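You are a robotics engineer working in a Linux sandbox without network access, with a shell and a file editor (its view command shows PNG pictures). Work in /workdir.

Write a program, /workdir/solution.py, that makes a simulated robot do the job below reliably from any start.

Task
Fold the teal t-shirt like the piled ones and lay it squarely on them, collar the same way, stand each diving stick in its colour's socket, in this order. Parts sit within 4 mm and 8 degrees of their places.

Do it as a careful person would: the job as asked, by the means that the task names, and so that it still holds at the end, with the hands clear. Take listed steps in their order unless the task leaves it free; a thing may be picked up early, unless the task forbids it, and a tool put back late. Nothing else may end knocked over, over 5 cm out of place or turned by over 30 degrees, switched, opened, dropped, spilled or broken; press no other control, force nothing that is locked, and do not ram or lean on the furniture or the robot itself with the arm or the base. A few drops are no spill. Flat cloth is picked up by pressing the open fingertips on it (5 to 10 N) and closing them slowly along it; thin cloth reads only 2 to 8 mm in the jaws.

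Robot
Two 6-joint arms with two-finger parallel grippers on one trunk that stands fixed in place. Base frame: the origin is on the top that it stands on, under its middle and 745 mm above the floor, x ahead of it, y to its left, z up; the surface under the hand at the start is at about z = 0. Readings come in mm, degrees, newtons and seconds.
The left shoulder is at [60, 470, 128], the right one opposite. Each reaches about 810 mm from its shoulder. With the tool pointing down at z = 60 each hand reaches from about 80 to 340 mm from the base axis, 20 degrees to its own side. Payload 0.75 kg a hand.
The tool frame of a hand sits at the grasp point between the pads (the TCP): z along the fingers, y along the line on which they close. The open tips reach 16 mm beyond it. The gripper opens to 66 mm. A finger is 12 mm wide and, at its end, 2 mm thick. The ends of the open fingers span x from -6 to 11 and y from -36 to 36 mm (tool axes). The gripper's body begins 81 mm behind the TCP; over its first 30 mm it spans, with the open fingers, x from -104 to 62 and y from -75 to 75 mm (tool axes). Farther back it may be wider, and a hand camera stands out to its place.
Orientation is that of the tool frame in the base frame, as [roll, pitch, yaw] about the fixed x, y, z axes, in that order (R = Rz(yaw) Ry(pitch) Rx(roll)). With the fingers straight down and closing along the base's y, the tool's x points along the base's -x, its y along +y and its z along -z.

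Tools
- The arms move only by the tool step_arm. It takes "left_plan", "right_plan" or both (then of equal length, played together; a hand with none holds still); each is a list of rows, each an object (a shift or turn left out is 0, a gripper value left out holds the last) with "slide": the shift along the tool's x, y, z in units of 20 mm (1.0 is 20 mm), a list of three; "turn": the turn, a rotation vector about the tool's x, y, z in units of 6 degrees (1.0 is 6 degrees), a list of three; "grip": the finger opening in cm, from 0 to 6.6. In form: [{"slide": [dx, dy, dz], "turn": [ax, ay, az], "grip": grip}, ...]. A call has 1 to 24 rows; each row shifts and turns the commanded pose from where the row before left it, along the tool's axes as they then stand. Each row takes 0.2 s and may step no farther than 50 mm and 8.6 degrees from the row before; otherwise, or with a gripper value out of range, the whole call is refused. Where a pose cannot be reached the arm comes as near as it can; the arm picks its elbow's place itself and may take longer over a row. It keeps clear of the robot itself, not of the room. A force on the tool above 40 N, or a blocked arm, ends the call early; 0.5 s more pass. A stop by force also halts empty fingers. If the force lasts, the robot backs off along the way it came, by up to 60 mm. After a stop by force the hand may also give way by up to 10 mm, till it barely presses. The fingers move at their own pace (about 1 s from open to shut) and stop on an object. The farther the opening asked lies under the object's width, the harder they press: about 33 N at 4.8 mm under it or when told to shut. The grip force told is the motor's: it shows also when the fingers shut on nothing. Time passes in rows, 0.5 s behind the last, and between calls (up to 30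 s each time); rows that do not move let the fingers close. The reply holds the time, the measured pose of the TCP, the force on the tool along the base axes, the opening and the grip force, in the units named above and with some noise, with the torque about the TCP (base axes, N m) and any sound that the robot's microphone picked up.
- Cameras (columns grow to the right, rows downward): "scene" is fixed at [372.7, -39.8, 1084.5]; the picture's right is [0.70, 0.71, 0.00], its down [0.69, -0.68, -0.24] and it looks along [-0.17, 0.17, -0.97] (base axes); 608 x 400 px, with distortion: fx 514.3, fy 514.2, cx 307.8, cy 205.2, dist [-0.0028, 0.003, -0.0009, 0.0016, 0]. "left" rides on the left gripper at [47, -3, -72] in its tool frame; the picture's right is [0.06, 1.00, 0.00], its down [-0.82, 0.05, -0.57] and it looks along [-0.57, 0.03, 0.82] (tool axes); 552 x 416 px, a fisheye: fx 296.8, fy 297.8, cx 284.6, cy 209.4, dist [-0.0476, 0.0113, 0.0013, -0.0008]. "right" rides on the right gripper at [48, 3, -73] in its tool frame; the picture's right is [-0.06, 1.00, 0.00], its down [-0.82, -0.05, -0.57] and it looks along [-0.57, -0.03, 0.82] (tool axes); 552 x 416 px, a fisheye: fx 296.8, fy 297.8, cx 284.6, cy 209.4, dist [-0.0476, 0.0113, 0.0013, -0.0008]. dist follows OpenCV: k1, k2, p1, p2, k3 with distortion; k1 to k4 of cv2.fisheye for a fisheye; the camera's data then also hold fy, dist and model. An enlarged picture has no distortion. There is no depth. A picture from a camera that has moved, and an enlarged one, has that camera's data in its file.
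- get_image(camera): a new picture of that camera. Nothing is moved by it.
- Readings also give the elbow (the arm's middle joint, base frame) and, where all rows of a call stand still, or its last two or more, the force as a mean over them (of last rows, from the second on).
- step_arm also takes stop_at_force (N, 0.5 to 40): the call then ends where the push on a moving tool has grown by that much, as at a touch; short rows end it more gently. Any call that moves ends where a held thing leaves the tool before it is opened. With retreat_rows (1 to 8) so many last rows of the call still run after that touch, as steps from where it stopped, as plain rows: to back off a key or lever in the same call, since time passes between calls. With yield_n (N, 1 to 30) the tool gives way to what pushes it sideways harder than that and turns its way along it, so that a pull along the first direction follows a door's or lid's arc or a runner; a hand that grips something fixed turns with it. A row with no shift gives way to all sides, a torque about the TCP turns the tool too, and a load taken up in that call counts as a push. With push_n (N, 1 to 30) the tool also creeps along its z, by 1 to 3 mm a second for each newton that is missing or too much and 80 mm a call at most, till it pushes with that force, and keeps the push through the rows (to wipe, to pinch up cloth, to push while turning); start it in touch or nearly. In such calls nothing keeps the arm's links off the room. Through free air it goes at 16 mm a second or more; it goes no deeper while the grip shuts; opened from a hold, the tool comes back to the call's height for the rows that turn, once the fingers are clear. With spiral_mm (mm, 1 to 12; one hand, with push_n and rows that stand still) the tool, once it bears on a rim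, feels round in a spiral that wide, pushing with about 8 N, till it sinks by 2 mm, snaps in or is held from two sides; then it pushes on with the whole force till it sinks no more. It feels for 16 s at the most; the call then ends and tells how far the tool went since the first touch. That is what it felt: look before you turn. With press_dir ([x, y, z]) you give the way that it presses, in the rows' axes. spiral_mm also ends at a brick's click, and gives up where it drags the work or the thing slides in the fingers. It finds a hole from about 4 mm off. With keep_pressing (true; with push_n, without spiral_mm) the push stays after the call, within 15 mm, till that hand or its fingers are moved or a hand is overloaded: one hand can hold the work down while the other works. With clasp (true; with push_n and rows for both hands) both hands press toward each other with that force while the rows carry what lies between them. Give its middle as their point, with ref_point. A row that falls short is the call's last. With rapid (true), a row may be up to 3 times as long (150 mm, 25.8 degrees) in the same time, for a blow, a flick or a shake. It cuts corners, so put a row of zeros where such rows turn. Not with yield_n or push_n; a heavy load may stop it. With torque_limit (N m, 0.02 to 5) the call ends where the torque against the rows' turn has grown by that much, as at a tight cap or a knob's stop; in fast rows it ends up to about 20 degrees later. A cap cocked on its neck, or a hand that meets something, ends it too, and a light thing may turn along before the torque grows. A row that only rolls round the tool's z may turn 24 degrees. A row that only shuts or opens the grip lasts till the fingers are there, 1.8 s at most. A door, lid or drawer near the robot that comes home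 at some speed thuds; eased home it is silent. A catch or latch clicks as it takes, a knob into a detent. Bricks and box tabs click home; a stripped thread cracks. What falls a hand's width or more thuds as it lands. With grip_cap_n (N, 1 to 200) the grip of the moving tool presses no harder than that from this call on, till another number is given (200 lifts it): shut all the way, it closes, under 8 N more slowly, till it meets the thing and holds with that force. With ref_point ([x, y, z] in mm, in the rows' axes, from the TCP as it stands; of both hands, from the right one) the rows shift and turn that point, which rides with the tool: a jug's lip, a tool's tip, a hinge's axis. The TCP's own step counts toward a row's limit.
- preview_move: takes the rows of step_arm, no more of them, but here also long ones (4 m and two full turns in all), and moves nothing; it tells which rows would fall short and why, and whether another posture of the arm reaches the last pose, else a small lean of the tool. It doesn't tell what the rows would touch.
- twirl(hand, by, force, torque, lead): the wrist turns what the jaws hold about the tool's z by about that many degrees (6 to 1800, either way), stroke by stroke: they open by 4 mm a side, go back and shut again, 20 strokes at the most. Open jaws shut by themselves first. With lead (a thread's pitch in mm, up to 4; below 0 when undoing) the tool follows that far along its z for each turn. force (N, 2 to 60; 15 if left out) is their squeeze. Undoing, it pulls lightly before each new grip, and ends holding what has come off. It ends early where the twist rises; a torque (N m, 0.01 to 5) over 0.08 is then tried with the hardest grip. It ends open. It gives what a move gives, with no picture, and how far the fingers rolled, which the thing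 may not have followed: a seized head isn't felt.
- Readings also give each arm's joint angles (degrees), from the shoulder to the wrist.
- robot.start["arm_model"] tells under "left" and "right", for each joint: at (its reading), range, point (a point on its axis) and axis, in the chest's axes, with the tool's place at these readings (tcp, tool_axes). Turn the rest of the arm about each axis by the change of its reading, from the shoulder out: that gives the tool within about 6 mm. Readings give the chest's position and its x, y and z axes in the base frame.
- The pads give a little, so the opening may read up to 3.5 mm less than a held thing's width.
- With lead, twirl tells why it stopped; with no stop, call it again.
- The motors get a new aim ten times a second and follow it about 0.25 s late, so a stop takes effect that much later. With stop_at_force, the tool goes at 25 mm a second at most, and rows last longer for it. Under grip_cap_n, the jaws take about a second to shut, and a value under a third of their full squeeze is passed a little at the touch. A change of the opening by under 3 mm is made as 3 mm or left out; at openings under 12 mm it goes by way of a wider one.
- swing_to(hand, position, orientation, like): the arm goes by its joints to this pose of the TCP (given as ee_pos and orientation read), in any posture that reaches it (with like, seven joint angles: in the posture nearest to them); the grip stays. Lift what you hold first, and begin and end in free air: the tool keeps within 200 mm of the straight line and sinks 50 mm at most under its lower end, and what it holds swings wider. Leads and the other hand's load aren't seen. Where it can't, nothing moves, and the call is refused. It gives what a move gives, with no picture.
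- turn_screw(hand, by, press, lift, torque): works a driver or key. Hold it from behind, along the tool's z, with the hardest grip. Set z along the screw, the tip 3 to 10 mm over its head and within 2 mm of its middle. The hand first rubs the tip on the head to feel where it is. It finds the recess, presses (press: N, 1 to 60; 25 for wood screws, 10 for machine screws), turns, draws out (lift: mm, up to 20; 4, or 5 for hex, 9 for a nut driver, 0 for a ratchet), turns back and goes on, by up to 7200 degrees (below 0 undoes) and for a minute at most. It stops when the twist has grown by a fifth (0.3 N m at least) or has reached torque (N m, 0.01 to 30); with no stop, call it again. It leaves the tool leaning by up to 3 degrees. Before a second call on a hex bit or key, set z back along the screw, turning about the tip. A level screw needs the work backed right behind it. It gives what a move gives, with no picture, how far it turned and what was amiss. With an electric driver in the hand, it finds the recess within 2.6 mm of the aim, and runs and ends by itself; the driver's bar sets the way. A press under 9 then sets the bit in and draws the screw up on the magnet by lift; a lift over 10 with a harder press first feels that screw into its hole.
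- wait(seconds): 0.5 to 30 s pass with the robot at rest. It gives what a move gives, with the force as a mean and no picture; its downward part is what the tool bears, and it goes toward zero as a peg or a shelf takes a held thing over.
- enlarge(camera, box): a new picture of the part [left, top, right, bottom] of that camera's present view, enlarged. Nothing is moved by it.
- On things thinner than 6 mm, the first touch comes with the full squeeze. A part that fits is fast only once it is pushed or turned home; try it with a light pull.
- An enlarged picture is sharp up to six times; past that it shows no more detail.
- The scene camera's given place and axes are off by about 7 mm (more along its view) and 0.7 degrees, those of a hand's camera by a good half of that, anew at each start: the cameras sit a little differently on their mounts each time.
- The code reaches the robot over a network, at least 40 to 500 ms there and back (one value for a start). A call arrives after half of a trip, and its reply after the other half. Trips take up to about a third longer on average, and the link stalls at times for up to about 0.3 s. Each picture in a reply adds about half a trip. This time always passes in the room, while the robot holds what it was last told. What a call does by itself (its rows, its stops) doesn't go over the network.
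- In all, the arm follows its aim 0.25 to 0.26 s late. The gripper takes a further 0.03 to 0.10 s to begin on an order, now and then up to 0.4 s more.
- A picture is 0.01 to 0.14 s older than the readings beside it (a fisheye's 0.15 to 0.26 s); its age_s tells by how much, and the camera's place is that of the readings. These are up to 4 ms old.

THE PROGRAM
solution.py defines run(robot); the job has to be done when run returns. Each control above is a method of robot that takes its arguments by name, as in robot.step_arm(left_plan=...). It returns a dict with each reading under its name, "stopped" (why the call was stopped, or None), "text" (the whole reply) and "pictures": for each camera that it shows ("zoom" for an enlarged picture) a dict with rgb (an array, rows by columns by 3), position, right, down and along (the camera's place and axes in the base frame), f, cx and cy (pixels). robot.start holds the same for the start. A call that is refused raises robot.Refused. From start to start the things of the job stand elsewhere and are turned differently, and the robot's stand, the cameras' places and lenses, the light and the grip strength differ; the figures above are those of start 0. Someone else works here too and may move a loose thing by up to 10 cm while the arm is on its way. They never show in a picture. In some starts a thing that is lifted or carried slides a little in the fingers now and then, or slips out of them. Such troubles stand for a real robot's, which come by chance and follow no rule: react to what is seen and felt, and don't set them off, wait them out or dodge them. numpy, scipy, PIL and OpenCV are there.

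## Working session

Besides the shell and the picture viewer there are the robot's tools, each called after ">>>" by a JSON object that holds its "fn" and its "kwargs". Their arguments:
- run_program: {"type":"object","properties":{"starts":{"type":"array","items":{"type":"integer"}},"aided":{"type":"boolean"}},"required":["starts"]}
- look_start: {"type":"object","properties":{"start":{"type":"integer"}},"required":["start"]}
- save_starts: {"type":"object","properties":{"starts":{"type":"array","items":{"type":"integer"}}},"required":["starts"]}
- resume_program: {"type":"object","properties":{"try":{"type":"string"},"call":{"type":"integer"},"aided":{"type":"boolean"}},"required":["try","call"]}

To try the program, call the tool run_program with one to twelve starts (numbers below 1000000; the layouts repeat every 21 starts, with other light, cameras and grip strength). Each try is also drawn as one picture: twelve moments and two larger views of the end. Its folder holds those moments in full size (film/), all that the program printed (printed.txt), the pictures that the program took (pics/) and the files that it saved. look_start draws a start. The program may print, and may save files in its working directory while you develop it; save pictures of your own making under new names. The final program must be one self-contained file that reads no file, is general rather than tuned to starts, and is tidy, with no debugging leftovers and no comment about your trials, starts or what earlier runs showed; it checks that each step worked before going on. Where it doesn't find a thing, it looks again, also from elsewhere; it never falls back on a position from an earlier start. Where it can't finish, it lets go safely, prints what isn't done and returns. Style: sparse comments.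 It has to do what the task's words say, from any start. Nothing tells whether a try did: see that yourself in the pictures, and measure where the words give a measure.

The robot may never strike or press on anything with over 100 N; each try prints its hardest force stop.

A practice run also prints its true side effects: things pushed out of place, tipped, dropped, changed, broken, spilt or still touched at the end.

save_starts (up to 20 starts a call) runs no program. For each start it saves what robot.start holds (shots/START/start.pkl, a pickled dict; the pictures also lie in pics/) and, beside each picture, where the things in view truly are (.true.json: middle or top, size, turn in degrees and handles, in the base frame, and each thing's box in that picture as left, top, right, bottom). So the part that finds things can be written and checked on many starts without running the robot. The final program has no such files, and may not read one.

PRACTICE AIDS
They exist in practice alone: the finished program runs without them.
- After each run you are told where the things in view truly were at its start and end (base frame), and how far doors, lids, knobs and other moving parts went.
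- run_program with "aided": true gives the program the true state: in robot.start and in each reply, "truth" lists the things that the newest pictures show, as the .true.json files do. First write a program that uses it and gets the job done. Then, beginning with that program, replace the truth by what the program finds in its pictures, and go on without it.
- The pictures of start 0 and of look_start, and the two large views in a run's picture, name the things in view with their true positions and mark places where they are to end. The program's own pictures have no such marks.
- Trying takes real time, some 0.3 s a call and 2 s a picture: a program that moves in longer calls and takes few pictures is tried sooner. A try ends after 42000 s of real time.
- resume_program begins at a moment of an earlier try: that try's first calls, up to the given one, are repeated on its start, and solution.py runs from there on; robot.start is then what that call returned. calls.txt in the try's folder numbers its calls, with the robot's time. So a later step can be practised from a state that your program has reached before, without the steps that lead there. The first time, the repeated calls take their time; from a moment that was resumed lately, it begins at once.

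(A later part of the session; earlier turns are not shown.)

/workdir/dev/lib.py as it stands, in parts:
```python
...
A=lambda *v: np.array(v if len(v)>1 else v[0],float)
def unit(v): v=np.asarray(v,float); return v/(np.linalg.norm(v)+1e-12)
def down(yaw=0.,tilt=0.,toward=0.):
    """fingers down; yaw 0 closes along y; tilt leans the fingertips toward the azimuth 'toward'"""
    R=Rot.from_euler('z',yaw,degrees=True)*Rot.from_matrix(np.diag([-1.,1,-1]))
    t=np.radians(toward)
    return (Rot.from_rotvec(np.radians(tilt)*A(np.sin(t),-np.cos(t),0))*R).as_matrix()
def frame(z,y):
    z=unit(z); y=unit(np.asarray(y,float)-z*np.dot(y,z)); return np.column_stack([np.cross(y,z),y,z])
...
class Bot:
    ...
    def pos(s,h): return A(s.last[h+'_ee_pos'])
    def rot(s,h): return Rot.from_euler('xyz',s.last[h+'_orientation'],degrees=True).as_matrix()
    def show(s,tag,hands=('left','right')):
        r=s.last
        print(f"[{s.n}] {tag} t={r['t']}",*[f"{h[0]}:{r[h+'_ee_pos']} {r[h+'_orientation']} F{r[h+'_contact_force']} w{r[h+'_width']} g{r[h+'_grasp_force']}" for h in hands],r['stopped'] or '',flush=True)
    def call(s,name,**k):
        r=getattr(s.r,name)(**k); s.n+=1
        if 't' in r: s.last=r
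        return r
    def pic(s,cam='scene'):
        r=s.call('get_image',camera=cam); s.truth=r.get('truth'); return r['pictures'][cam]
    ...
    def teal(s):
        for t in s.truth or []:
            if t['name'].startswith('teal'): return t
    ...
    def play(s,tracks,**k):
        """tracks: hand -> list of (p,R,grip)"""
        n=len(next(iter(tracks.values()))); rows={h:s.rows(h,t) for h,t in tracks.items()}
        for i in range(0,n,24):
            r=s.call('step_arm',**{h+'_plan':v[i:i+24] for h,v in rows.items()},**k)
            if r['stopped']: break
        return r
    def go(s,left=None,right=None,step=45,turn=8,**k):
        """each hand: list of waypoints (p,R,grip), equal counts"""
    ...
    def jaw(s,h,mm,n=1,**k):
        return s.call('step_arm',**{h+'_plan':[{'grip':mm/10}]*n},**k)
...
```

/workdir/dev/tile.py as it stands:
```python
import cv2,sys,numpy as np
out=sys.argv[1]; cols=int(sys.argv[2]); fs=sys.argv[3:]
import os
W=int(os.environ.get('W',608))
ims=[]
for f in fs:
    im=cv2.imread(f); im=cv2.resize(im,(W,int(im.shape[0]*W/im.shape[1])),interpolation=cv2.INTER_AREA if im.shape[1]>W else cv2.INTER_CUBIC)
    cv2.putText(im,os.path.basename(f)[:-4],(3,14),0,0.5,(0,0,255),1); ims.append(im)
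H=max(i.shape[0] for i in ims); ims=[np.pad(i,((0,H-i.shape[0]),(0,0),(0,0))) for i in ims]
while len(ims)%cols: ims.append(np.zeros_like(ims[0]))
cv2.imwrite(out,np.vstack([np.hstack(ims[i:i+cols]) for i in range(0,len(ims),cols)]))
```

View /workdir/dev/t.png

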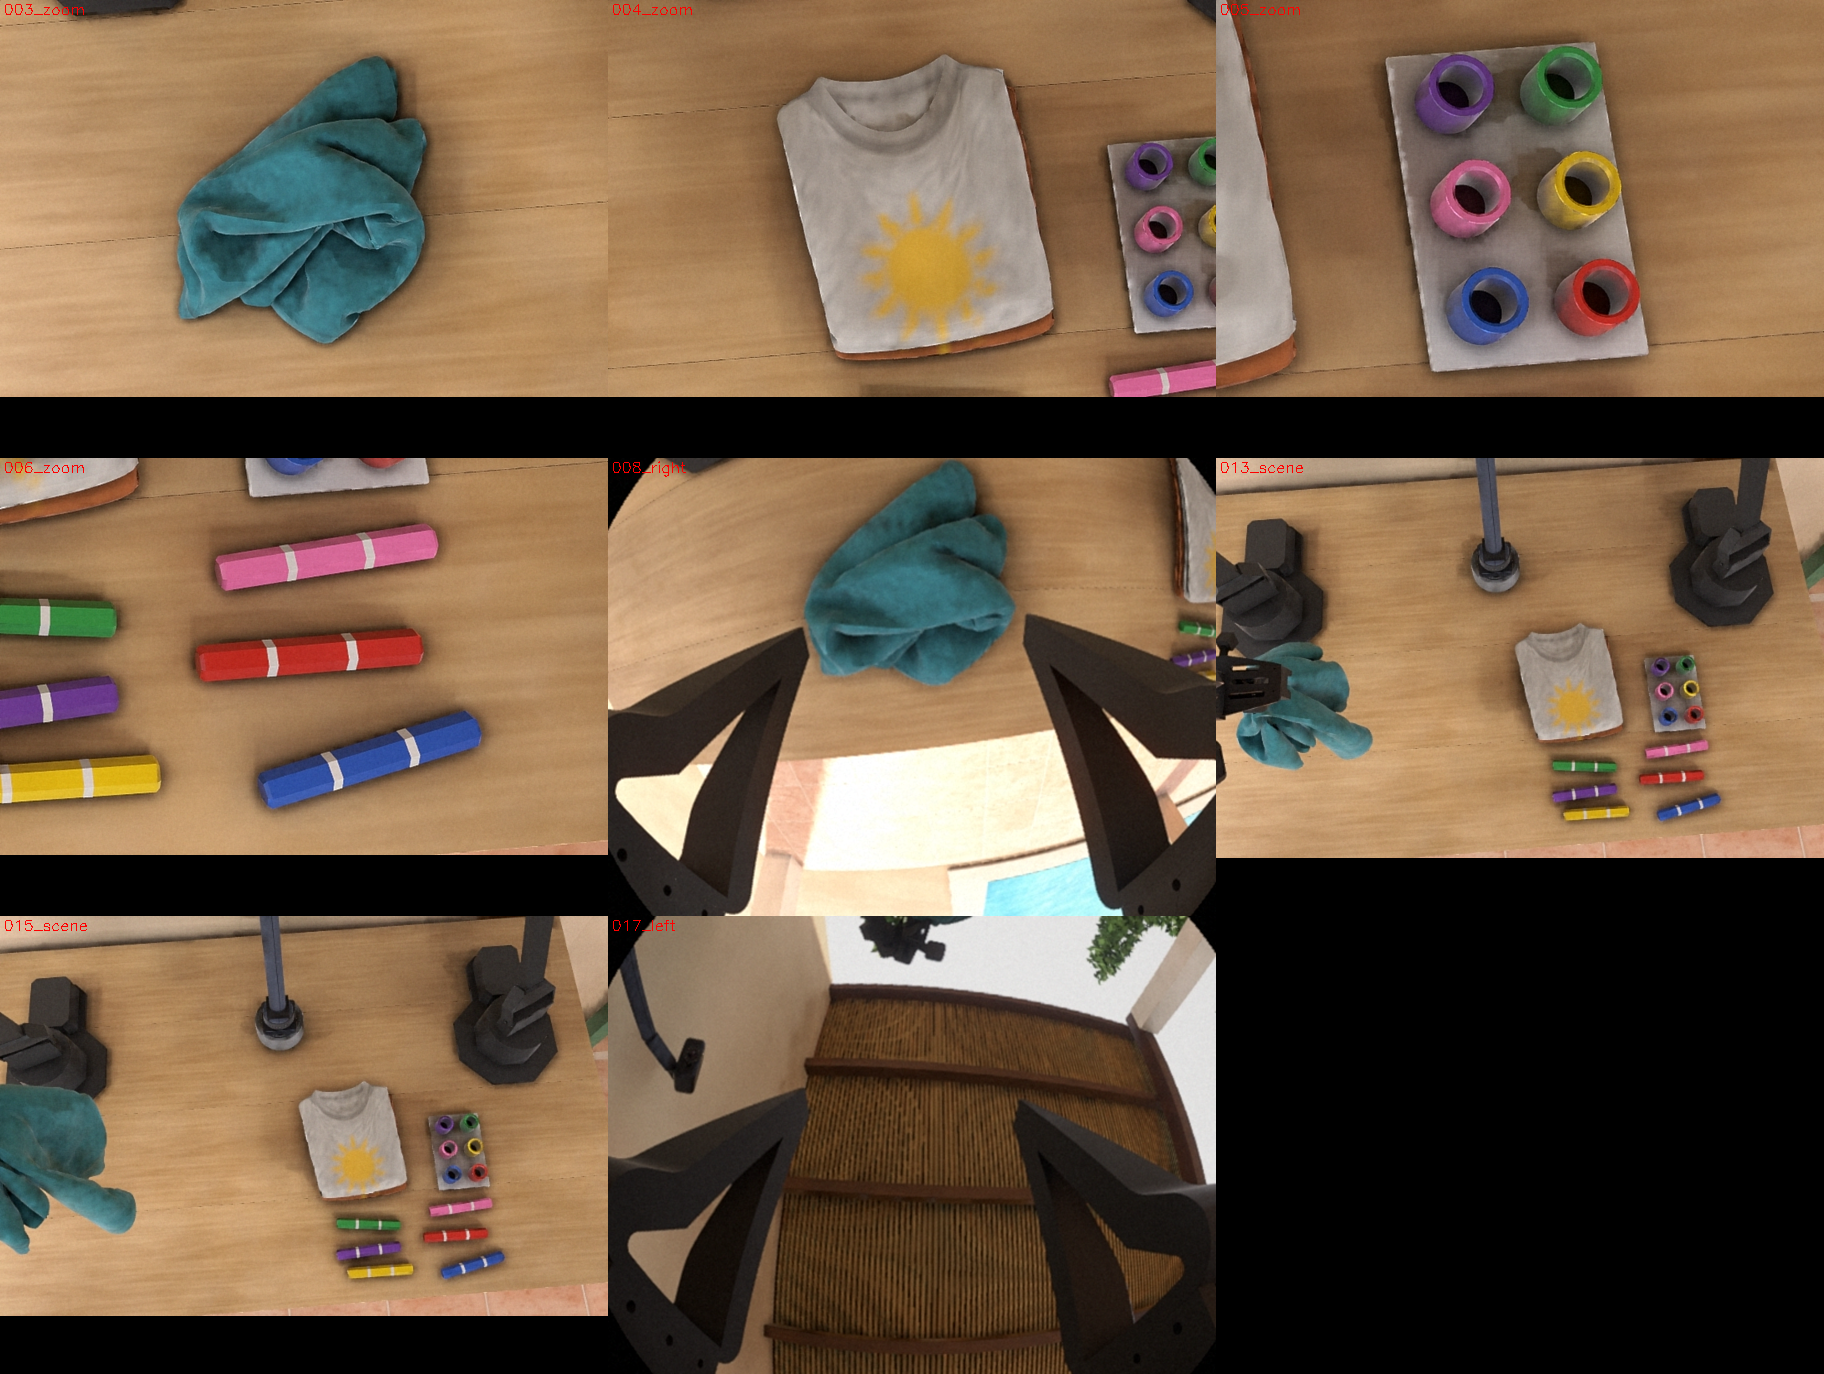

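```bash
cd /workdir; which gcc g++ cc clang tcc rustc go; python3 -c "import numba" ; python3 -c "import torch"; python3 -c "import matplotlib"; python3 -c "import skimage"; python3 -V
python3 - <<'E'
import json,numpy as np
for s in [0,1,3,15,12,17]:
    t=[t for t in json.load(open(f'shots/{s}/pics/000_scene.true.json'))['things'] if t['name'].startswith('teal')][0]
    c=np.array(t['centre'][:2]); n=np.array(t['neck'][:2])-c; a=np.arctan2(n[1],n[0]); R=np.array([[np.cos(a),np.sin(a)],[-np.sin(a),np.cos(a)]])
    print(s,round(np.degrees(a)),np.round((np.array(t['own_corners'])[:,:2]-c)@R.T).tolist())
E
cat > solution.py <<'E'
import sys,os; sys.path.insert(0,'/workdir/dev')
from lib import *
def tealmask(rgb):
    h=cv2.cvtColor(cv2.GaussianBlur(rgb,(3,3),0),cv2.COLOR_RGB2HSV)
    return ((h[...,0]>80)&(h[...,0]<102)&(h[...,1]>70)).astype(np.uint8)
def run(robot):
    b=Bot(robot); k=int(os.getcwd().split('start')[-1])
    def sh(tag): b.show(tag+' %.0f'%(time.time()-b.T0),['right'])
    print(time.time())
    T={t['name']:t for t in robot.start['truth']}
    t=T['teal t-shirt']; c=A(t['centre']); n=unit((A(t['neck'])-c)*[1,1,0]); m=A(-n[1],n[0],0)
    oc=A(t['own_corners'])
    if k==3: g=oc[3]+unit((oc[3]-c)*[1,1,0])*10; d=unit((oc[3]-c)*[1,1,0])
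    if k==4: g=A(t['neck']); d=n
    if k==15: g=A(t['neck'])+m*15+n*15; d=n
    yaw=(np.degrees(np.arctan2(d[1],d[0]))+90)%180-90
    R=down(yaw)
    b.go(left=(A(300,400,300),down()),right=(A(g[0],g[1],120),R)); sh('over')
    b.pic('right')
    b.go(right=(A(g[0],g[1],40),R)); sh('near')
    b.go(right=(A(g[0],g[1],10),R),step=15); sh('down')
    b.pic('right')
    b.jaw('right',0); sh('shut')
    b.go(right=[(A(g[0],g[1],200),R),(A(380,-200,450),down(45,70,45)),(A(380,-100,620),down(45,90,45))],step=45); sh('up')
    b.pic(); print(b.teal())
    b.go(left=(A(330,330,330),frame([0,-1,-0.65],[1,0,0]))); b.show('look')
    b.pic('left'); print(b.teal()); print(time.time()-b.T0)
E
```

```text
Python 3.13.15
0 -90 [[-7.0, -18.0], [51.0, 16.0], [87.0, 37.0], [-74.0, -66.0]]
1 -57 [[-6.0, -17.0], [51.0, 17.0], [88.0, 38.0], [-73.0, -66.0]]
3 -75 [[-7.0, -18.0], [51.0, 16.0], [88.0, 37.0], [-74.0, -66.0]]
15 -69 [[-6.0, -18.0], [51.0, 16.0], [87.0, 38.0], [-72.0, -67.0]]
12 -86 [[-6.0, -18.0], [51.0, 16.0], [87.0, 37.0], [-73.0, -66.0]]
17 -58 [[-6.0, -17.0], [51.0, 16.0], [88.0, 38.0], [-74.0, -66.0]]
which: no gcc in (/usr/local/sbin:/usr/local/bin:/usr/sbin:/usr/bin:/sbin:/bin)
which: no g++ in (/usr/local/sbin:/usr/local/bin:/usr/sbin:/usr/bin:/sbin:/bin)
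which: no cc in (/usr/local/sbin:/usr/local/bin:/usr/sbin:/usr/bin:/sbin:/bin)
which: no clang in (/usr/local/sbin:/usr/local/bin:/usr/sbin:/usr/bin:/sbin:/bin)
which: no tcc in (/usr/local/sbin:/usr/local/bin:/usr/sbin:/usr/bin:/sbin:/bin)
which: no rustc in (/usr/local/sbin:/usr/local/bin:/usr/sbin:/usr/bin:/sbin:/bin)
which: no go in (/usr/local/sbin:/usr/local/bin:/usr/sbin:/usr/bin:/sbin:/bin)
Traceback (most recent call last):
  File "<string>", line 1, in <module>
    import numba
ModuleNotFoundError: No module named 'numba'
Traceback (most recent call last):
  File "<string>", line 1, in <module>
    import torch
ModuleNotFoundError: No module named 'torch'
Traceback (most recent call last):
  File "<string>", line 1, in <module>
    import matplotlib
ModuleNotFoundError: No module named 'matplotlib'
Traceback (most recent call last):
  File "<string>", line 1, in <module>
    import skimage
ModuleNotFoundError: No module named 'skimage'
```

>>> {"fn": "run_program", "kwargs": {"starts": [3,4,15], "aided": true}}

```text
start 3: the program ran to its end; ended at 14 s after 10 calls; force stops 1, the hardest at 44 N; side effects: none; picture: runs/006_start3/film.png
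truly, at the start (base frame, mm): teal t-shirt middle [328.0, -341.0, 26.0], its own corners (two of the hem, then the upper outer ends) [[309.0, -339.0, 1.0], [357.0, -386.0, 1.0], [387.0, -416.0, 5.0], [245.0, -287.0, 1.0]], the middle of its top edge [358.0, -452.0, 1.0], 24% lying open; red diving stick middle [411.0, 279.0, 8.0], turned -27.0 degrees; yellow diving stick middle [471.0, 65.0, 8.0], turned 140.0 degrees; green diving stick middle [375.0, 121.0, 8.0], turned -15.0 degrees; blue diving stick middle [468.0, 267.0, 8.0], turned 17.0 degrees; pink diving stick middle [369.0, 260.0, 8.0], turned 32.0 degrees; purple diving stick middle [383.0, -14.0, 8.0], turned -175.0 degrees; folded white t-shirt middle [212.0, 83.0, 31.0], turned 94.0 degrees; diving stick stand middle [245.0, 285.0, 18.0], turned -180.0 degrees; folded orange t-shirt middle [210.0, 89.0, 10.0], turned 92.0 degrees
truly, at the end (base frame, mm): teal t-shirt middle [328.0, -341.0, 26.0], its own corners (two of the hem, then the upper outer ends) [[309.0, -339.0, 1.0], [357.0, -386.0, 1.0], [387.0, -416.0, 5.0], [245.0, -287.0, 1.0]], the middle of its top edge [358.0, -452.0, 1.0], 24% lying open; red diving stick middle [411.0, 279.0, 8.0], turned -27.0 degrees; yellow diving stick middle [471.0, 65.0, 8.0], turned 140.0 degrees; green diving stick middle [375.0, 121.0, 8.0], turned -15.0 degrees; blue diving stick middle [468.0, 267.0, 8.0], turned 17.0 degrees; pink diving stick middle [369.0, 260.0, 8.0], turned 32.0 degrees; purple diving stick middle [383.0, -14.0, 8.0], turned -175.0 degrees; diving stick stand middle [245.0, 285.0, 18.0], turned -180.0 degrees; folded white t-shirt middle [212.0, 83.0, 31.0], turned 94.0 degrees; folded orange t-shirt middle [210.0, 89.0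, 10.0], turned 92.0 degrees
1798625553.499067
[1] over 4 t=2.0 r:[236.3, -278.9, 120.6] [179.8, -0.2, 147.4] F[6.0, 7.0, 1.1] w66.0 g0.1 
[3] near 10 t=3.1 r:[238.0, -281.9, 44.7] [179.3, -0.1, 146.8] F[0.6, 1.3, 4.4] w66.0 g0.1 
[4] down 27 t=4.3 r:[239.4, -280.9, 16.6] [179.4, 0.0, 147.1] F[-6.3, -7.0, 38.6] w63.1 g0.1 
[6] shut 41 t=5.1 r:[239.0, -281.8, 16.9] [179.6, 0.0, 147.2] F[-2.6, -5.2, 6.6] w64.8 g0.0 stopped in row 1 (right hand): the force on the tool passed its limit at 44 N (the readings are from after the stop); the commanded pose is now the measured one
[7] up 65 t=10.4 r:[379.6, -102.8, 616.0] [-154.4, 89.6, -109.4] F[-4.4, -7.2, -9.1] w63.1 g0.1 
{'name': 'teal t-shirt', 'centre': [328.0, -341.0, 26.0], 'corners': [[209.0, -278.0, 7.0], [323.0, -456.0, 8.0], [445.0, -347.0, 5.0], [369.0, -249.0, 31.0]], 'top_z': 73.0, 'own_corners': [[309.0, -339.0, 1.0], [357.0, -386.0, 1.0], [387.0, -416.0, 5.0], [245.0, -287.0, 1.0]], 'lies_open': 0.24, 'neck': [358.0, -452.0, 1.0]}
[9] look t=13.7 l:[328.4, 330.2, 328.6] [-179.9, 56.8, 90.2] F[-6.9, -2.7, -6.4] w66.0 g0.0 r:[379.7, -103.0, 616.5] [-147.1, 89.7, -102.1] F[-2.0, -5.0, -4.7] w63.1 g0.0 
{'name': 'teal t-shirt', 'centre': [328.0, -341.0, 26.0], 'corners': [[209.0, -278.0, 7.0], [323.0, -456.0, 8.0], [445.0, -347.0, 5.0], [369.0, -249.0, 31.0]], 'top_z': 73.0, 'own_corners': [[309.0, -339.0, 1.0], [357.0, -386.0, 1.0], [387.0, -416.0, 5.0], [245.0, -287.0, 1.0]], 'lies_open': 0.24, 'neck': [358.0, -452.0, 1.0]}
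78.5579047203064

start 4: the program ran to its end; ended at 21 s after 11 calls; force stops 0; side effects: swim tee is still touched; picture: runs/006_start4/film.png
truly, at the start (base frame, mm): teal t-shirt middle [342.0, -219.0, 26.0], its own corners (two of the hem, then the upper outer ends) [[323.0, -220.0, 1.0], [377.0, -260.0, 1.0], [411.0, -284.0, 5.0], [253.0, -177.0, 1.0]], the middle of its top edge [387.0, -325.0, 1.0], 24% lying open; red diving stick middle [456.0, 319.0, 8.0], turned -34.0 degrees; yellow diving stick middle [521.0, 144.0, 8.0], turned 132.0 degrees; green diving stick middle [407.0, 153.0, 8.0], turned -3.0 degrees; blue diving stick middle [511.0, 347.0, 8.0], turned -5.0 degrees; pink diving stick middle [403.0, 304.0, 8.0], turned 53.0 degrees; purple diving stick middle [466.0, 106.0, 8.0], turned 159.0 degrees; folded white t-shirt middle [203.0, 113.0, 31.0], turned 93.0 degrees; diving stick stand middle [295.0, 335.0, 18.0], turned -180.0 degrees; folded orange t-shirt middle [202.0, 120.0, 10.0], turned 91.0 degrees
truly, at the end (base frame, mm): teal t-shirt middle [414.0, -74.0, 355.0], its own corners (two of the hem, then the upper outer ends) [[350.0, -83.0, 137.0], [415.0, -82.0, 158.0], [470.0, -121.0, 385.0], [460.0, -75.0, 328.0]], the middle of its top edge [407.0, -76.0, 581.0], 11% lying open; red diving stick middle [456.0, 319.0, 8.0], turned -34.0 degrees; yellow diving stick middle [521.0, 144.0, 8.0], turned 132.0 degrees; green diving stick middle [407.0, 153.0, 8.0], turned -3.0 degrees; blue diving stick middle [511.0, 347.0, 8.0], turned -5.0 degrees; pink diving stick middle [403.0, 304.0, 8.0], turned 53.0 degrees; purple diving stick middle [466.0, 106.0, 8.0], turned 159.0 degrees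; diving stick stand middle [295.0, 335.0, 18.0], turned -180.0 degrees; folded white t-shirt middle [203.0, 113.0, 31.0], turned 93.0 degrees; folded orange t-shirt middle [202.0, 120.0, 10.0], turned 91.0 degrees
1798625553.2518694
[1] over 5 t=2.4 r:[388.1, -322.5, 117.0] [-179.3, -0.8, 113.1] F[12.6, 5.6, 0.2] w65.9 g0.1 
[3] near 11 t=3.6 r:[388.8, -325.4, 49.0] [178.6, -0.3, 113.2] F[0.7, 0.7, 4.5] w65.9 g0.0 
[4] down 28 t=4.9 r:[391.9, -325.0, 19.6] [178.3, 0.0, 112.9] F[-6.2, -2.8, 23.6] w65.1 g0.1 
[6] shut 159 t=10.7 r:[395.6, -323.0, 19.6] [177.5, 0.1, 112.6] F[-1.3, -0.7, 19.2] w3.1 g8.1 
[8] up 246 t=17.2 r:[392.6, -89.4, 596.4] [166.6, 86.6, -148.3] F[-5.7, -9.2, -14.6] w2.7 g6.7 
{'name': 'teal t-shirt', 'centre': [420.0, -51.0, 356.0], 'corners': [[359.0, -88.0, 242.0], [462.0, -107.0, 314.0], [493.0, -14.0, 375.0], [402.0, 45.0, 184.0]], 'top_z': 602.0, 'own_corners': [[364.0, -41.0, 137.0], [429.0, -38.0, 159.0], [477.0, -96.0, 382.0], [464.0, -45.0, 331.0]], 'lies_open': 0.11, 'neck': [407.0, -76.0, 580.0]}
[10] look t=20.6 l:[327.6, 330.8, 330.1] [179.9, 56.8, 90.4] F[-6.0, -2.1, -4.9] w65.9 g0.0 r:[392.9, -89.5, 597.9] [168.1, 86.8, -147.0] F[-5.6, -9.1, -12.9] w2.7 g6.5 
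{'name': 'teal t-shirt', 'centre': [416.0, -73.0, 355.0], 'corners': [[347.0, -113.0, 236.0], [457.0, -134.0, 318.0], [496.0, -44.0, 373.0], [397.0, 6.0, 175.0]], 'top_z': 603.0, 'own_corners': [[354.0, -82.0, 137.0], [419.0, -79.0, 158.0], [472.0, -118.0, 385.0], [461.0, -72.0, 329.0]], 'lies_open': 0.11, 'neck': [407.0, -76.0, 581.0]}
282.37480664253235

start 15: the program ran to its end; ended at 21 s after 11 calls; force stops 0; side effects: swim tee is still touched; picture: runs/006_start15/film.png
truly, at the start (base frame, mm): teal t-shirt middle [348.0, -292.0, 26.0], its own corners (two of the hem, then the upper outer ends) [[329.0, -293.0, 1.0], [381.0, -334.0, 1.0], [414.0, -360.0, 5.0], [260.0, -248.0, 1.0]], the middle of its top edge [389.0, -400.0, 1.0], 24% lying open; red diving stick middle [457.0, 303.0, 8.0], turned -29.0 degrees; yellow diving stick middle [512.0, 154.0, 8.0], turned 131.0 degrees; green diving stick middle [424.0, 141.0, 8.0], turned -19.0 degrees; blue diving stick middle [514.0, 327.0, 8.0], turned 19.0 degrees; pink diving stick middle [406.0, 320.0, 8.0], turned 33.0 degrees; purple diving stick middle [473.0, 137.0, 8.0], turned 170.0 degrees; folded white t-shirt middle [258.0, 126.0, 31.0], turned 96.0 degrees; folded orange t-shirt middle [256.0, 131.0, 10.0], turned 94.0 degrees; diving stick stand middle [295.0, 335.0, 18.0], turned -180.0 degrees
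truly, at the end (base frame, mm): teal t-shirt middle [399.0, -94.0, 358.0], its own corners (two of the hem, then the upper outer ends) [[429.0, -158.0, 137.0], [420.0, -91.0, 156.0], [428.0, -26.0, 386.0], [425.0, -45.0, 329.0]], the middle of its top edge [405.0, -91.0, 585.0], 11% lying open; red diving stick middle [457.0, 303.0, 8.0], turned -29.0 degrees; yellow diving stick middle [512.0, 154.0, 8.0], turned 131.0 degrees; green diving stick middle [424.0, 141.0, 8.0], turned -19.0 degrees; blue diving stick middle [514.0, 327.0, 8.0], turned 19.0 degrees; pink diving stick middle [406.0, 320.0, 8.0], turned 33.0 degrees; purple diving stick middle [473.0, 137.0, 8.0], turned 170.0 degrees; diving stick stand middle [295.0, 335.0, 18.0], turned -180.0 degrees; folded white t-shirt middle [258.0, 126.0, 31.0], turned 96.0 degrees; folded orange t-shirt middle [256.0, 131.0, 10.0], turned 94.0 degrees
1798625553.2671423
[1] over 5 t=2.6 r:[407.9, -406.8, 122.1] [179.8, -0.9, 110.9] F[2.5, 0.5, 3.3] w66.1 g0.0 
[3] near 9 t=3.9 r:[409.1, -409.0, 44.0] [179.6, -0.1, 110.9] F[0.9, 0.2, 4.1] w66.1 g0.0 
[4] down 20 t=5.1 r:[408.5, -409.2, 15.3] [179.6, -0.1, 110.6] F[-3.8, -1.1, 29.5] w65.2 g0.0 
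[6] shut 134 t=10.9 r:[411.6, -408.5, 15.6] [178.7, 0.1, 110.6] F[-2.5, -0.4, 25.0] w3.2 g12.6 
[8] up 224 t=17.4 r:[391.2, -90.8, 599.8] [174.7, 87.5, -140.5] F[-5.3, -8.0, -13.4] w2.9 g11.7 
{'name': 'teal t-shirt', 'centre': [399.0, -81.0, 358.0], 'corners': [[329.0, -109.0, 168.0], [464.0, -124.0, 226.0], [465.0, -31.0, 322.0], [338.0, -48.0, 368.0]], 'top_z': 600.0, 'own_corners': [[442.0, -129.0, 135.0], [417.0, -51.0, 158.0], [418.0, -9.0, 391.0], [416.0, -23.0, 334.0]], 'lies_open': 0.1, 'neck': [405.0, -91.0, 584.0]}
[10] look t=20.8 l:[325.1, 330.9, 330.6] [179.6, 56.9, 89.8] F[-7.3, -1.9, -6.3] w66.1 g0.0 r:[391.7, -90.6, 601.0] [171.2, 87.7, -144.0] F[-4.0, -7.3, -11.6] w2.9 g11.3 
{'name': 'teal t-shirt', 'centre': [399.0, -95.0, 358.0], 'corners': [[322.0, -119.0, 170.0], [453.0, -157.0, 229.0], [473.0, -63.0, 319.0], [349.0, -49.0, 367.0]], 'top_z': 601.0, 'own_corners': [[429.0, -159.0, 137.0], [420.0, -92.0, 156.0], [429.0, -26.0, 386.0], [425.0, -46.0, 329.0]], 'lies_open': 0.11, 'neck': [405.0, -91.0, 585.0]}
260.4911561012268
```

```bash
cd /workdir; python3 dev/tile.py dev/t.png 3 $(ls runs/006_start4/pics/*.png | tail -n +4| grep -v scene) $(ls runs/006_start15/pics/*.png | tail -n +4 | grep -v scene)
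```

```text
(no output)
```

View /workdir/dev/t.png

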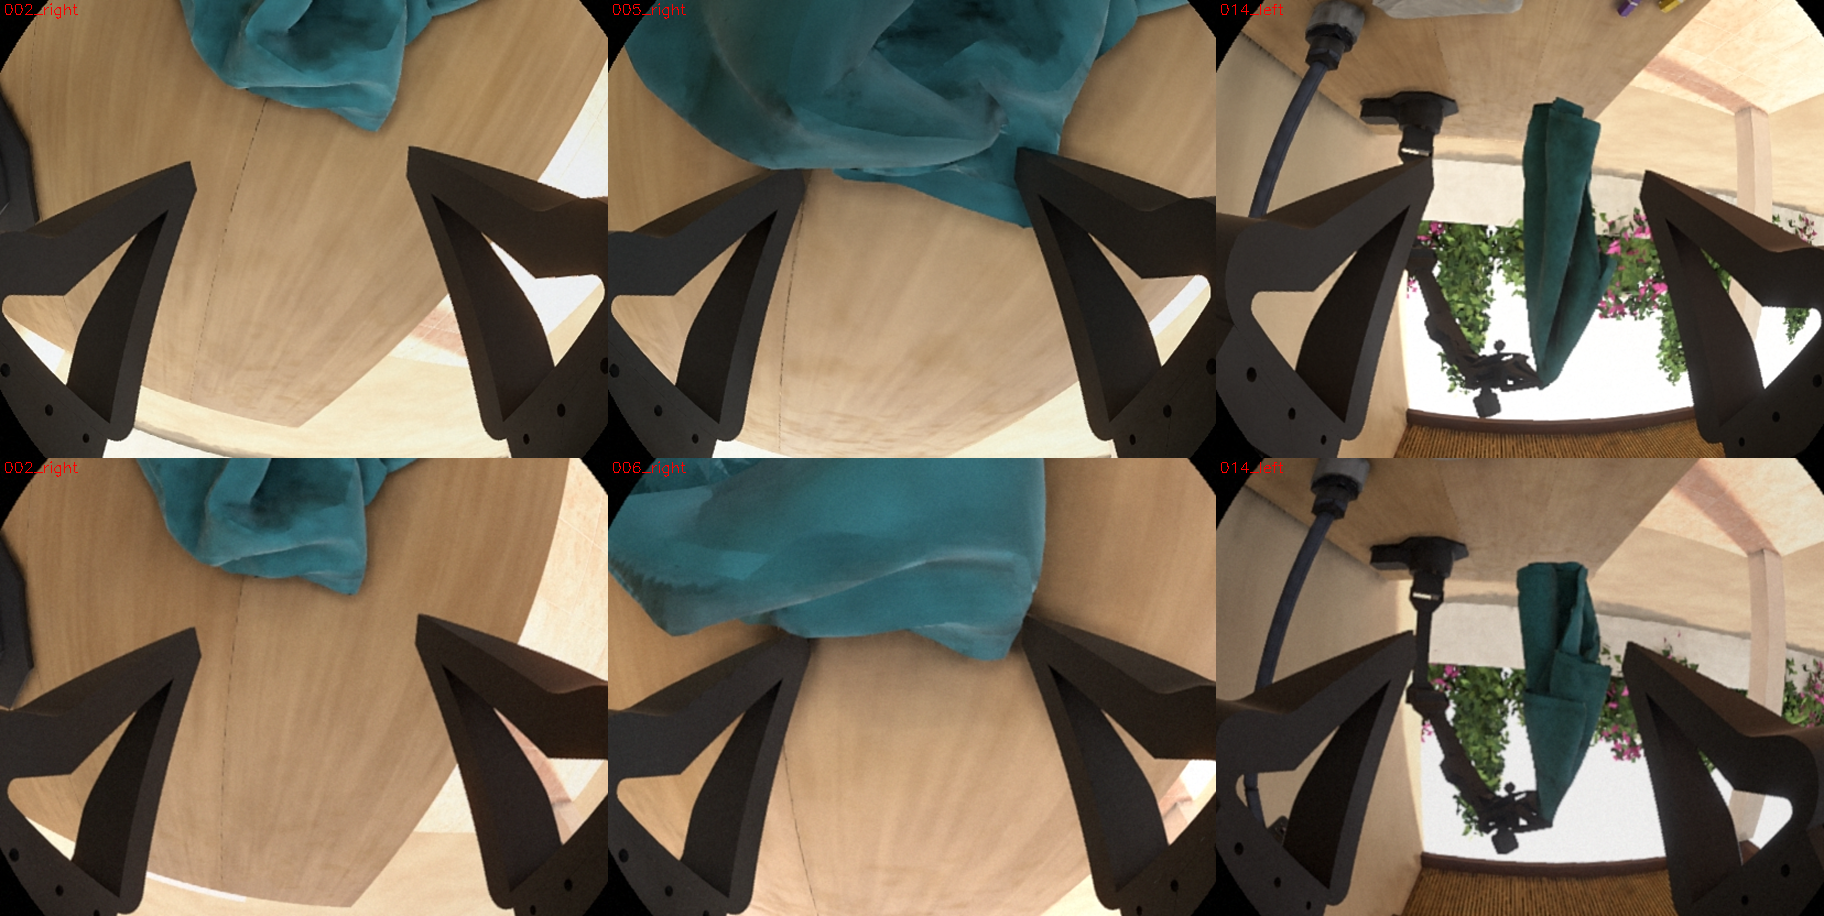

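```bash
cd /workdir
cat >> dev/lib.py <<'E'

# ---- kinematics (right-arm convention; the left arm is its mirror) ----
L1,L2,L3,BEND=305.9,300.,199.7,11.3
LO=A(-173,-102,4,-173,-103,-173); HI=A(173,68,176,173,124,173)
SH={'left':A(60,470,128),'right':A(60,-470,128)}
MIR=np.diag([1.,-1,1])
def _r(ax,a): return Rot.from_euler(ax,a,degrees=True).as_matrix()
TOOL=A([[0,0,1],[0,1,0],[-1,0,0]])
def fk(h,q):
    B=_r('z',q[0]); a=np.radians(q[1]+BEND); e=B@A(np.sin(a),0,np.cos(a))*L1
    F=B@_r('y',q[1]+q[2]-90); R=F@_r('x',q[3])@_r('y',q[4])@_r('x',q[5])@TOOL
    w=e+F[:,0]*L2; p=w+R[:,2]*L3
    if h=='left': return SH[h]+MIR@p,MIR@R@MIR,SH[h]+MIR@e,SH[h]+MIR@w
    return SH[h]+p,R,SH[h]+e,SH[h]+w
def ik(h,p,R,near=None):
    p=A(p)-SH[h]
    if h=='left': p,R=MIR@p,MIR@R@MIR
    w=p-R[:,2]*L3; r=np.hypot(w[0],w[1]); d=np.linalg.norm(w)
    if d>L1+L2-4 or r<60: return None
    q1=np.degrees(np.arctan2(w[1],w[0]))
    up=np.arctan2(r,w[2])-np.arccos((L1*L1+d*d-L2*L2)/(2*L1*d))
    el=np.degrees(np.arctan2(w[2]-L1*np.cos(up),r-L1*np.sin(up)))
    q2=np.degrees(up)-BEND; q3=90-q2-el
    M=(_r('z',q1)@_r('y',-el)).T@R@TOOL.T
    b=np.degrees(np.arccos(np.clip(M[0,0],-1,1))); best=None
    for s in (1,-1):
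        q=A(q1,q2,q3,np.degrees(np.arctan2(s*M[1,0],-s*M[2,0])),s*b,np.degrees(np.arctan2(s*M[0,1],s*M[0,2])))
        if (q>=LO).all() and (q<=HI).all():
            c=np.abs(q-near).sum() if near is not None else abs(q[3])
            if best is None or c<best[0]: best=(c,q)
    return None if best is None else best[1]
def joints(b,h): return A(b.last[h+'_joint angles'])[[0,1,3,4,5,6]]
def aim(az,el,roll=0.):
    """tool pointing to azimuth az, el degrees below level; roll 0: camera underneath, jaws level"""
    return _r('z',az)@_r('y',el)@_r('x',roll)@TOOL
E
python3 - <<'E'
import sys; sys.path.insert(0,'dev')
from lib import *
import re
for s in [0,8]:
    d=pickle.load(open(f'shots/{s}/start.pkl','rb'))
    for h in ('left','right'):
        q=A(d[h+'_joint angles'])[[0,1,3,4,5,6]]; p,R,e,w=fk(h,q)
        print(q,p.round(1),d[h+'_ee_pos'],Rot.from_matrix(R).as_euler('xyz',degrees=True).round(1),d[h+'_orientation'],ik(h,p,R).round(1))
# test of q4/q6 sign with the POE model
d=pickle.load(open('shots/0/start.pkl','rb'))
for h in ('left','right'):
    m=d['arm_model'][h]; q7=A(m['at'])+A(10,5,0,-8,40,-30,25); p=A(m['tcp']); R=A(m['tool_axes']).T
    for i in range(6,-1,-1):
        if i==2: continue
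        Q=Rot.from_rotvec(A(m['axis'][i])*np.radians(q7[i]-m['at'][i])).as_matrix(); p=Q@(p-A(m['point'][i]))+A(m['point'][i]); R=Q@R
    p2,R2,_,_=fk(h,q7[[0,1,3,4,5,6]]); print(p+[0,0,128]-p2, np.abs(R-R2).max())
E
```

```text
[ 2.360e+01 -2.600e+01  9.900e+01 -1.000e-01  1.077e+02  2.350e+01] [249.7 387.5 311.9] [249.3, 387.6, 312.0] [179.6  -0.6 179.9] [179.7, -0.5, 180.0] [ 2.360e+01 -2.600e+01  9.900e+01 -1.000e-01  1.077e+02  2.350e+01]Traceback (most recent call last):
  File "<stdin>", line 8, in <module>
AttributeError: 'NoneType' object has no attribute 'round'
```

```bash
cd /workdir; python3 - <<'E'
import sys; sys.path.insert(0,'dev')
from lib import *
d=pickle.load(open('shots/0/start.pkl','rb'))
for h in ('left','right'):
    m=d['arm_model'][h]; q7=A(m['at'])+A(10,5,0,28,40,-30,25); p=A(m['tcp']); R=A(m['tool_axes']).T
    for i in range(6,-1,-1):
        if i==2: continue
        Q=Rot.from_rotvec(A(m['axis'][i])*np.radians(q7[i]-m['at'][i])).as_matrix(); p=Q@(p-A(m['point'][i]))+A(m['point'][i]); R=Q@R
    p2,R2,_,_=fk(h,q7[[0,1,3,4,5,6]]); print(p+[0,0,128]-p2, np.abs(R-R2).max(), q7, ik(h,p2,R2))
E
```

```text
[-0.2956313   0.24312968 -0.14362386] 0.0011264808512951863 [ 33.62 -21.04   0.   126.99  39.93  77.7   48.55] [ 33.62 -21.04 126.99  39.93  77.7   48.55]
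[-0.07502097 -0.2907793   0.29556667] 0.0008902991811709227 [74.09 52.42  0.   42.85 40.03 88.72 88.83] [74.09 52.42 42.85 40.03 88.72 88.83]
```

```bash
cd /workdir; cat >> dev/lib.py <<'E'

def ang(R,Q): return np.degrees(Rot.from_matrix(R.T@Q).magnitude())
def lerp(a,b,t):
    return a[0]+(b[0]-a[0])*t, a[1]@Rot.from_rotvec(Rot.from_matrix(a[1].T@b[1]).as_rotvec()*t).as_matrix()
def route(h,q,a,b,n=40):
    """dense poses from a to b: straight if the joints allow, else by the joints"""
    out=[]; c=q
    for i in range(1,n+1):
        P=lerp(a,b,i/n); s=ik(h,*P,near=c)
        if s is None and i<4: out.append(P); continue
        if s is None or np.abs(s-c).max()>25: break
        out.append(P); c=s
    else: return out,c
    e=ik(h,*b,near=q)
    if e is None: raise ValueError(f'{h} cannot reach {b[0]} {b[1][:,2]}')
    return [fk(h,q+(e-q)*i/n)[:2] for i in range(1,n+1)],e
def move(s,left=None,right=None,step=47,turn=8.2,hold=0,**k):
    W={h:(w if isinstance(w,list) else [w]) for h,w in (('left',left),('right',right)) if w is not None}
    cur={h:(s.pos(h),s.rot(h)) for h in W}; q={h:joints(s,h) for h in W}; tr={h:[] for h in W}
    for i in range(len(next(iter(W.values())))):
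        D={}; G={}; cost=np.zeros(40)
        for h in W:
            w=tuple(W[h][i])+(None,None); b=(cur[h][0] if w[0] is None else A(w[0]),cur[h][1] if w[1] is None else w[1])
            d,q[h]=route(h,q[h],cur[h],b); D[h]=[cur[h]]+d; G[h]=w[2]; cur[h]=b
            cost=np.maximum(cost,[max(np.linalg.norm(u[0]-v[0])/step,ang(u[1],v[1])/turn,1e-4) for u,v in zip(D[h],D[h][1:])])
        c=np.r_[0,np.cumsum(cost)]; n=int(np.ceil(c[-1]))
        for t in np.interp(np.arange(1,n+1)*c[-1]/n,c,np.arange(41)):
            j=min(int(t),39)
            for h in W: tr[h].append(lerp(D[h][j],D[h][j+1],t-j)+(G[h],))
    for h in W: tr[h]+=[tr[h][-1]]*hold
    return s.play(tr,**k)
Bot.move=move
def log(s,*a):
    with open('log.txt','a') as f: print(f'[{s.n} t={s.last["t"]} r={time.time()-s.T0:.0f}]',*a,file=f)
def st(s,tag,hands=('left','right')):
    r=s.last
    s.log(tag,*[f"{h[0]}:{np.round(r[h+'_ee_pos']).astype(int).tolist()} z{s.rot(h)[:,2].round(2).tolist()} F{np.round(r[h+'_contact_force']).astype(int).tolist()} w{r[h+'_width']} g{r[h+'_grasp_force']}" for h in hands],(r['stopped'] or '')[:90])
Bot.log=log; Bot.st=st
def tr(s):
    t=s.teal()
    if t: s.log('   TRUE own',A(t['own_corners']).astype(int).tolist(),'neck',t['neck'],'open',t['lies_open'],'top',t['top_z'])
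    return t
Bot.tr=tr
E
cat > solution.py <<'E'
import sys,os; sys.path.insert(0,'/workdir/dev')
from lib import *
def pinch(b,h,g,R,op=50,z=32):
    b.move(**{h:[(A(g[0],g[1],110),R,op),(A(g[0],g[1],z),R)]}); b.st('near',[h])
    b.call('step_arm',**{h+'_plan':[{}]*6},push_n=6); b.st('press',[h])
    b.call('step_arm',**{h+'_plan':[{'grip':op/10*f} for f in (.8,.6,.4,.2,0,0,0)]},push_n=6); b.st('shut',[h])
LOOK=(A(330,300,330),aim(-90,33))
def run(robot):
    b=Bot(robot); k=int(os.getcwd().split('start')[-1])
    V={11:1,8:1,13:2,0:3,20:3,5:4,15:4,4:5,7:5}[k]
    t={t['name']:t for t in robot.start['truth']}['teal t-shirt']; c=A(t['centre']); n=unit((A(t['neck'])-c)*[1,1,0]); m=A(-n[1],n[0],0)
    oc=A(t['own_corners'])
    if V in (1,5): g=oc[3]+unit((oc[3]-c)*[1,1,0])*12; d=unit((oc[3]-c)*[1,1,0])
    else: g=A(t['neck'])+m*18+n*5; d=n
    R=down((np.degrees(np.arctan2(d[1],d[0]))+90)%180-90+(180 if V not in (1,5) else 0)*0)
    b.move(left=LOOK if V<4 else (A(300,480,300),down()),right=(A(g[0],g[1],130),R))
    pinch(b,'right',g,R,60,36)
    if V>=4:
        b.move(right=[(A(g[0],g[1],200),R),(A(380,-450,560 if V==4 else 680),aim(10,0))],hold=3); b.st('hang')
        b.pic(); b.tr()
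        y0,y1=-620,-130
        b.move(right=[(A(380,y0,520 if V==4 else 640),aim(-20,0)),(A(380,y0+20,430),aim(-20,20)),(A(380,y1-80,90),aim(35,60)),(A(380,y1,35),aim(45,75))],step=35); b.st('laid')
        b.jaw('right',50)
        b.move(right=[(A(380,y1,150),aim(45,80),66),(A(300,-420,330),aim(10,80))]); b.pic('right')
        b.move(right=(A(200,-720,300),aim(-60,70))); b.pic(); b.tr()
        return
    H=A(360,-90,700 if V==1 else 620)
    b.move(right=[(A(g[0],g[1],200),R),(A(380,-200,480),aim(40,20)),(H,aim(50,0))],hold=6); b.st('hang')
    b.pic('left'); t=b.tr()
    oc=A(t['own_corners']); P=oc[2] if V==1 else oc[3] if V==2 else oc[np.argmin(oc[:2,2])]
    P=P+[0,0,12]; Rl=aim(-75,5 if P[2]>170 else 20); 
    b.move(left=(P-Rl[:,2]*110,Rl,66)); b.pic('left'); t=b.tr()
    oc=A(t['own_corners']); P=oc[2] if V==1 else oc[3] if V==2 else oc[np.argmin(oc[:2,2])]
    P=P+[0,0,12]
    b.move(left=(P+Rl[:,2]*5,Rl),step=30); b.pic('left'); b.tr()
    b.jaw('left',0); b.st('leftshut')
    if V==3:
        b.jaw('right',66)
        b.move(right=(A(330,-330,330),aim(70,33)),left=(A(360,60,720),aim(-55,0)),hold=6); b.st('hang2')
        b.pic('right'); t=b.tr(); oc=A(t['own_corners'])
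        i=np.argmin(oc[:2,2]); P=oc[i]+[0,0,12]; Rr=aim(70,0)
        b.move(right=(P-Rr[:,2]*110,Rr)); b.pic('right'); t=b.tr(); P=A(t['own_corners'][i])+[0,0,12]
        b.move(right=(P+Rr[:,2]*5,Rr),step=30); b.pic('right'); b.jaw('right',0); b.st('rightshut')
    span={1:480,2:300,3:280}[V]
    b.move(left=(A(380,span/2-60,560),aim(-50,10)),right=(A(380,-span/2-60,560),aim(30,10)),hold=4); b.st('spread')
    b.pic(); b.tr()
    for i in range(2):
        span+=35
        b.move(left=(A(380,span/2-60,560),aim(-50,10)),right=(A(380,-span/2-60,560),aim(30,10)),hold=2); b.st('spread')
    b.pic(); b.tr(); b.pic('left'); b.pic('right')
E
```

```text
(no output)
```

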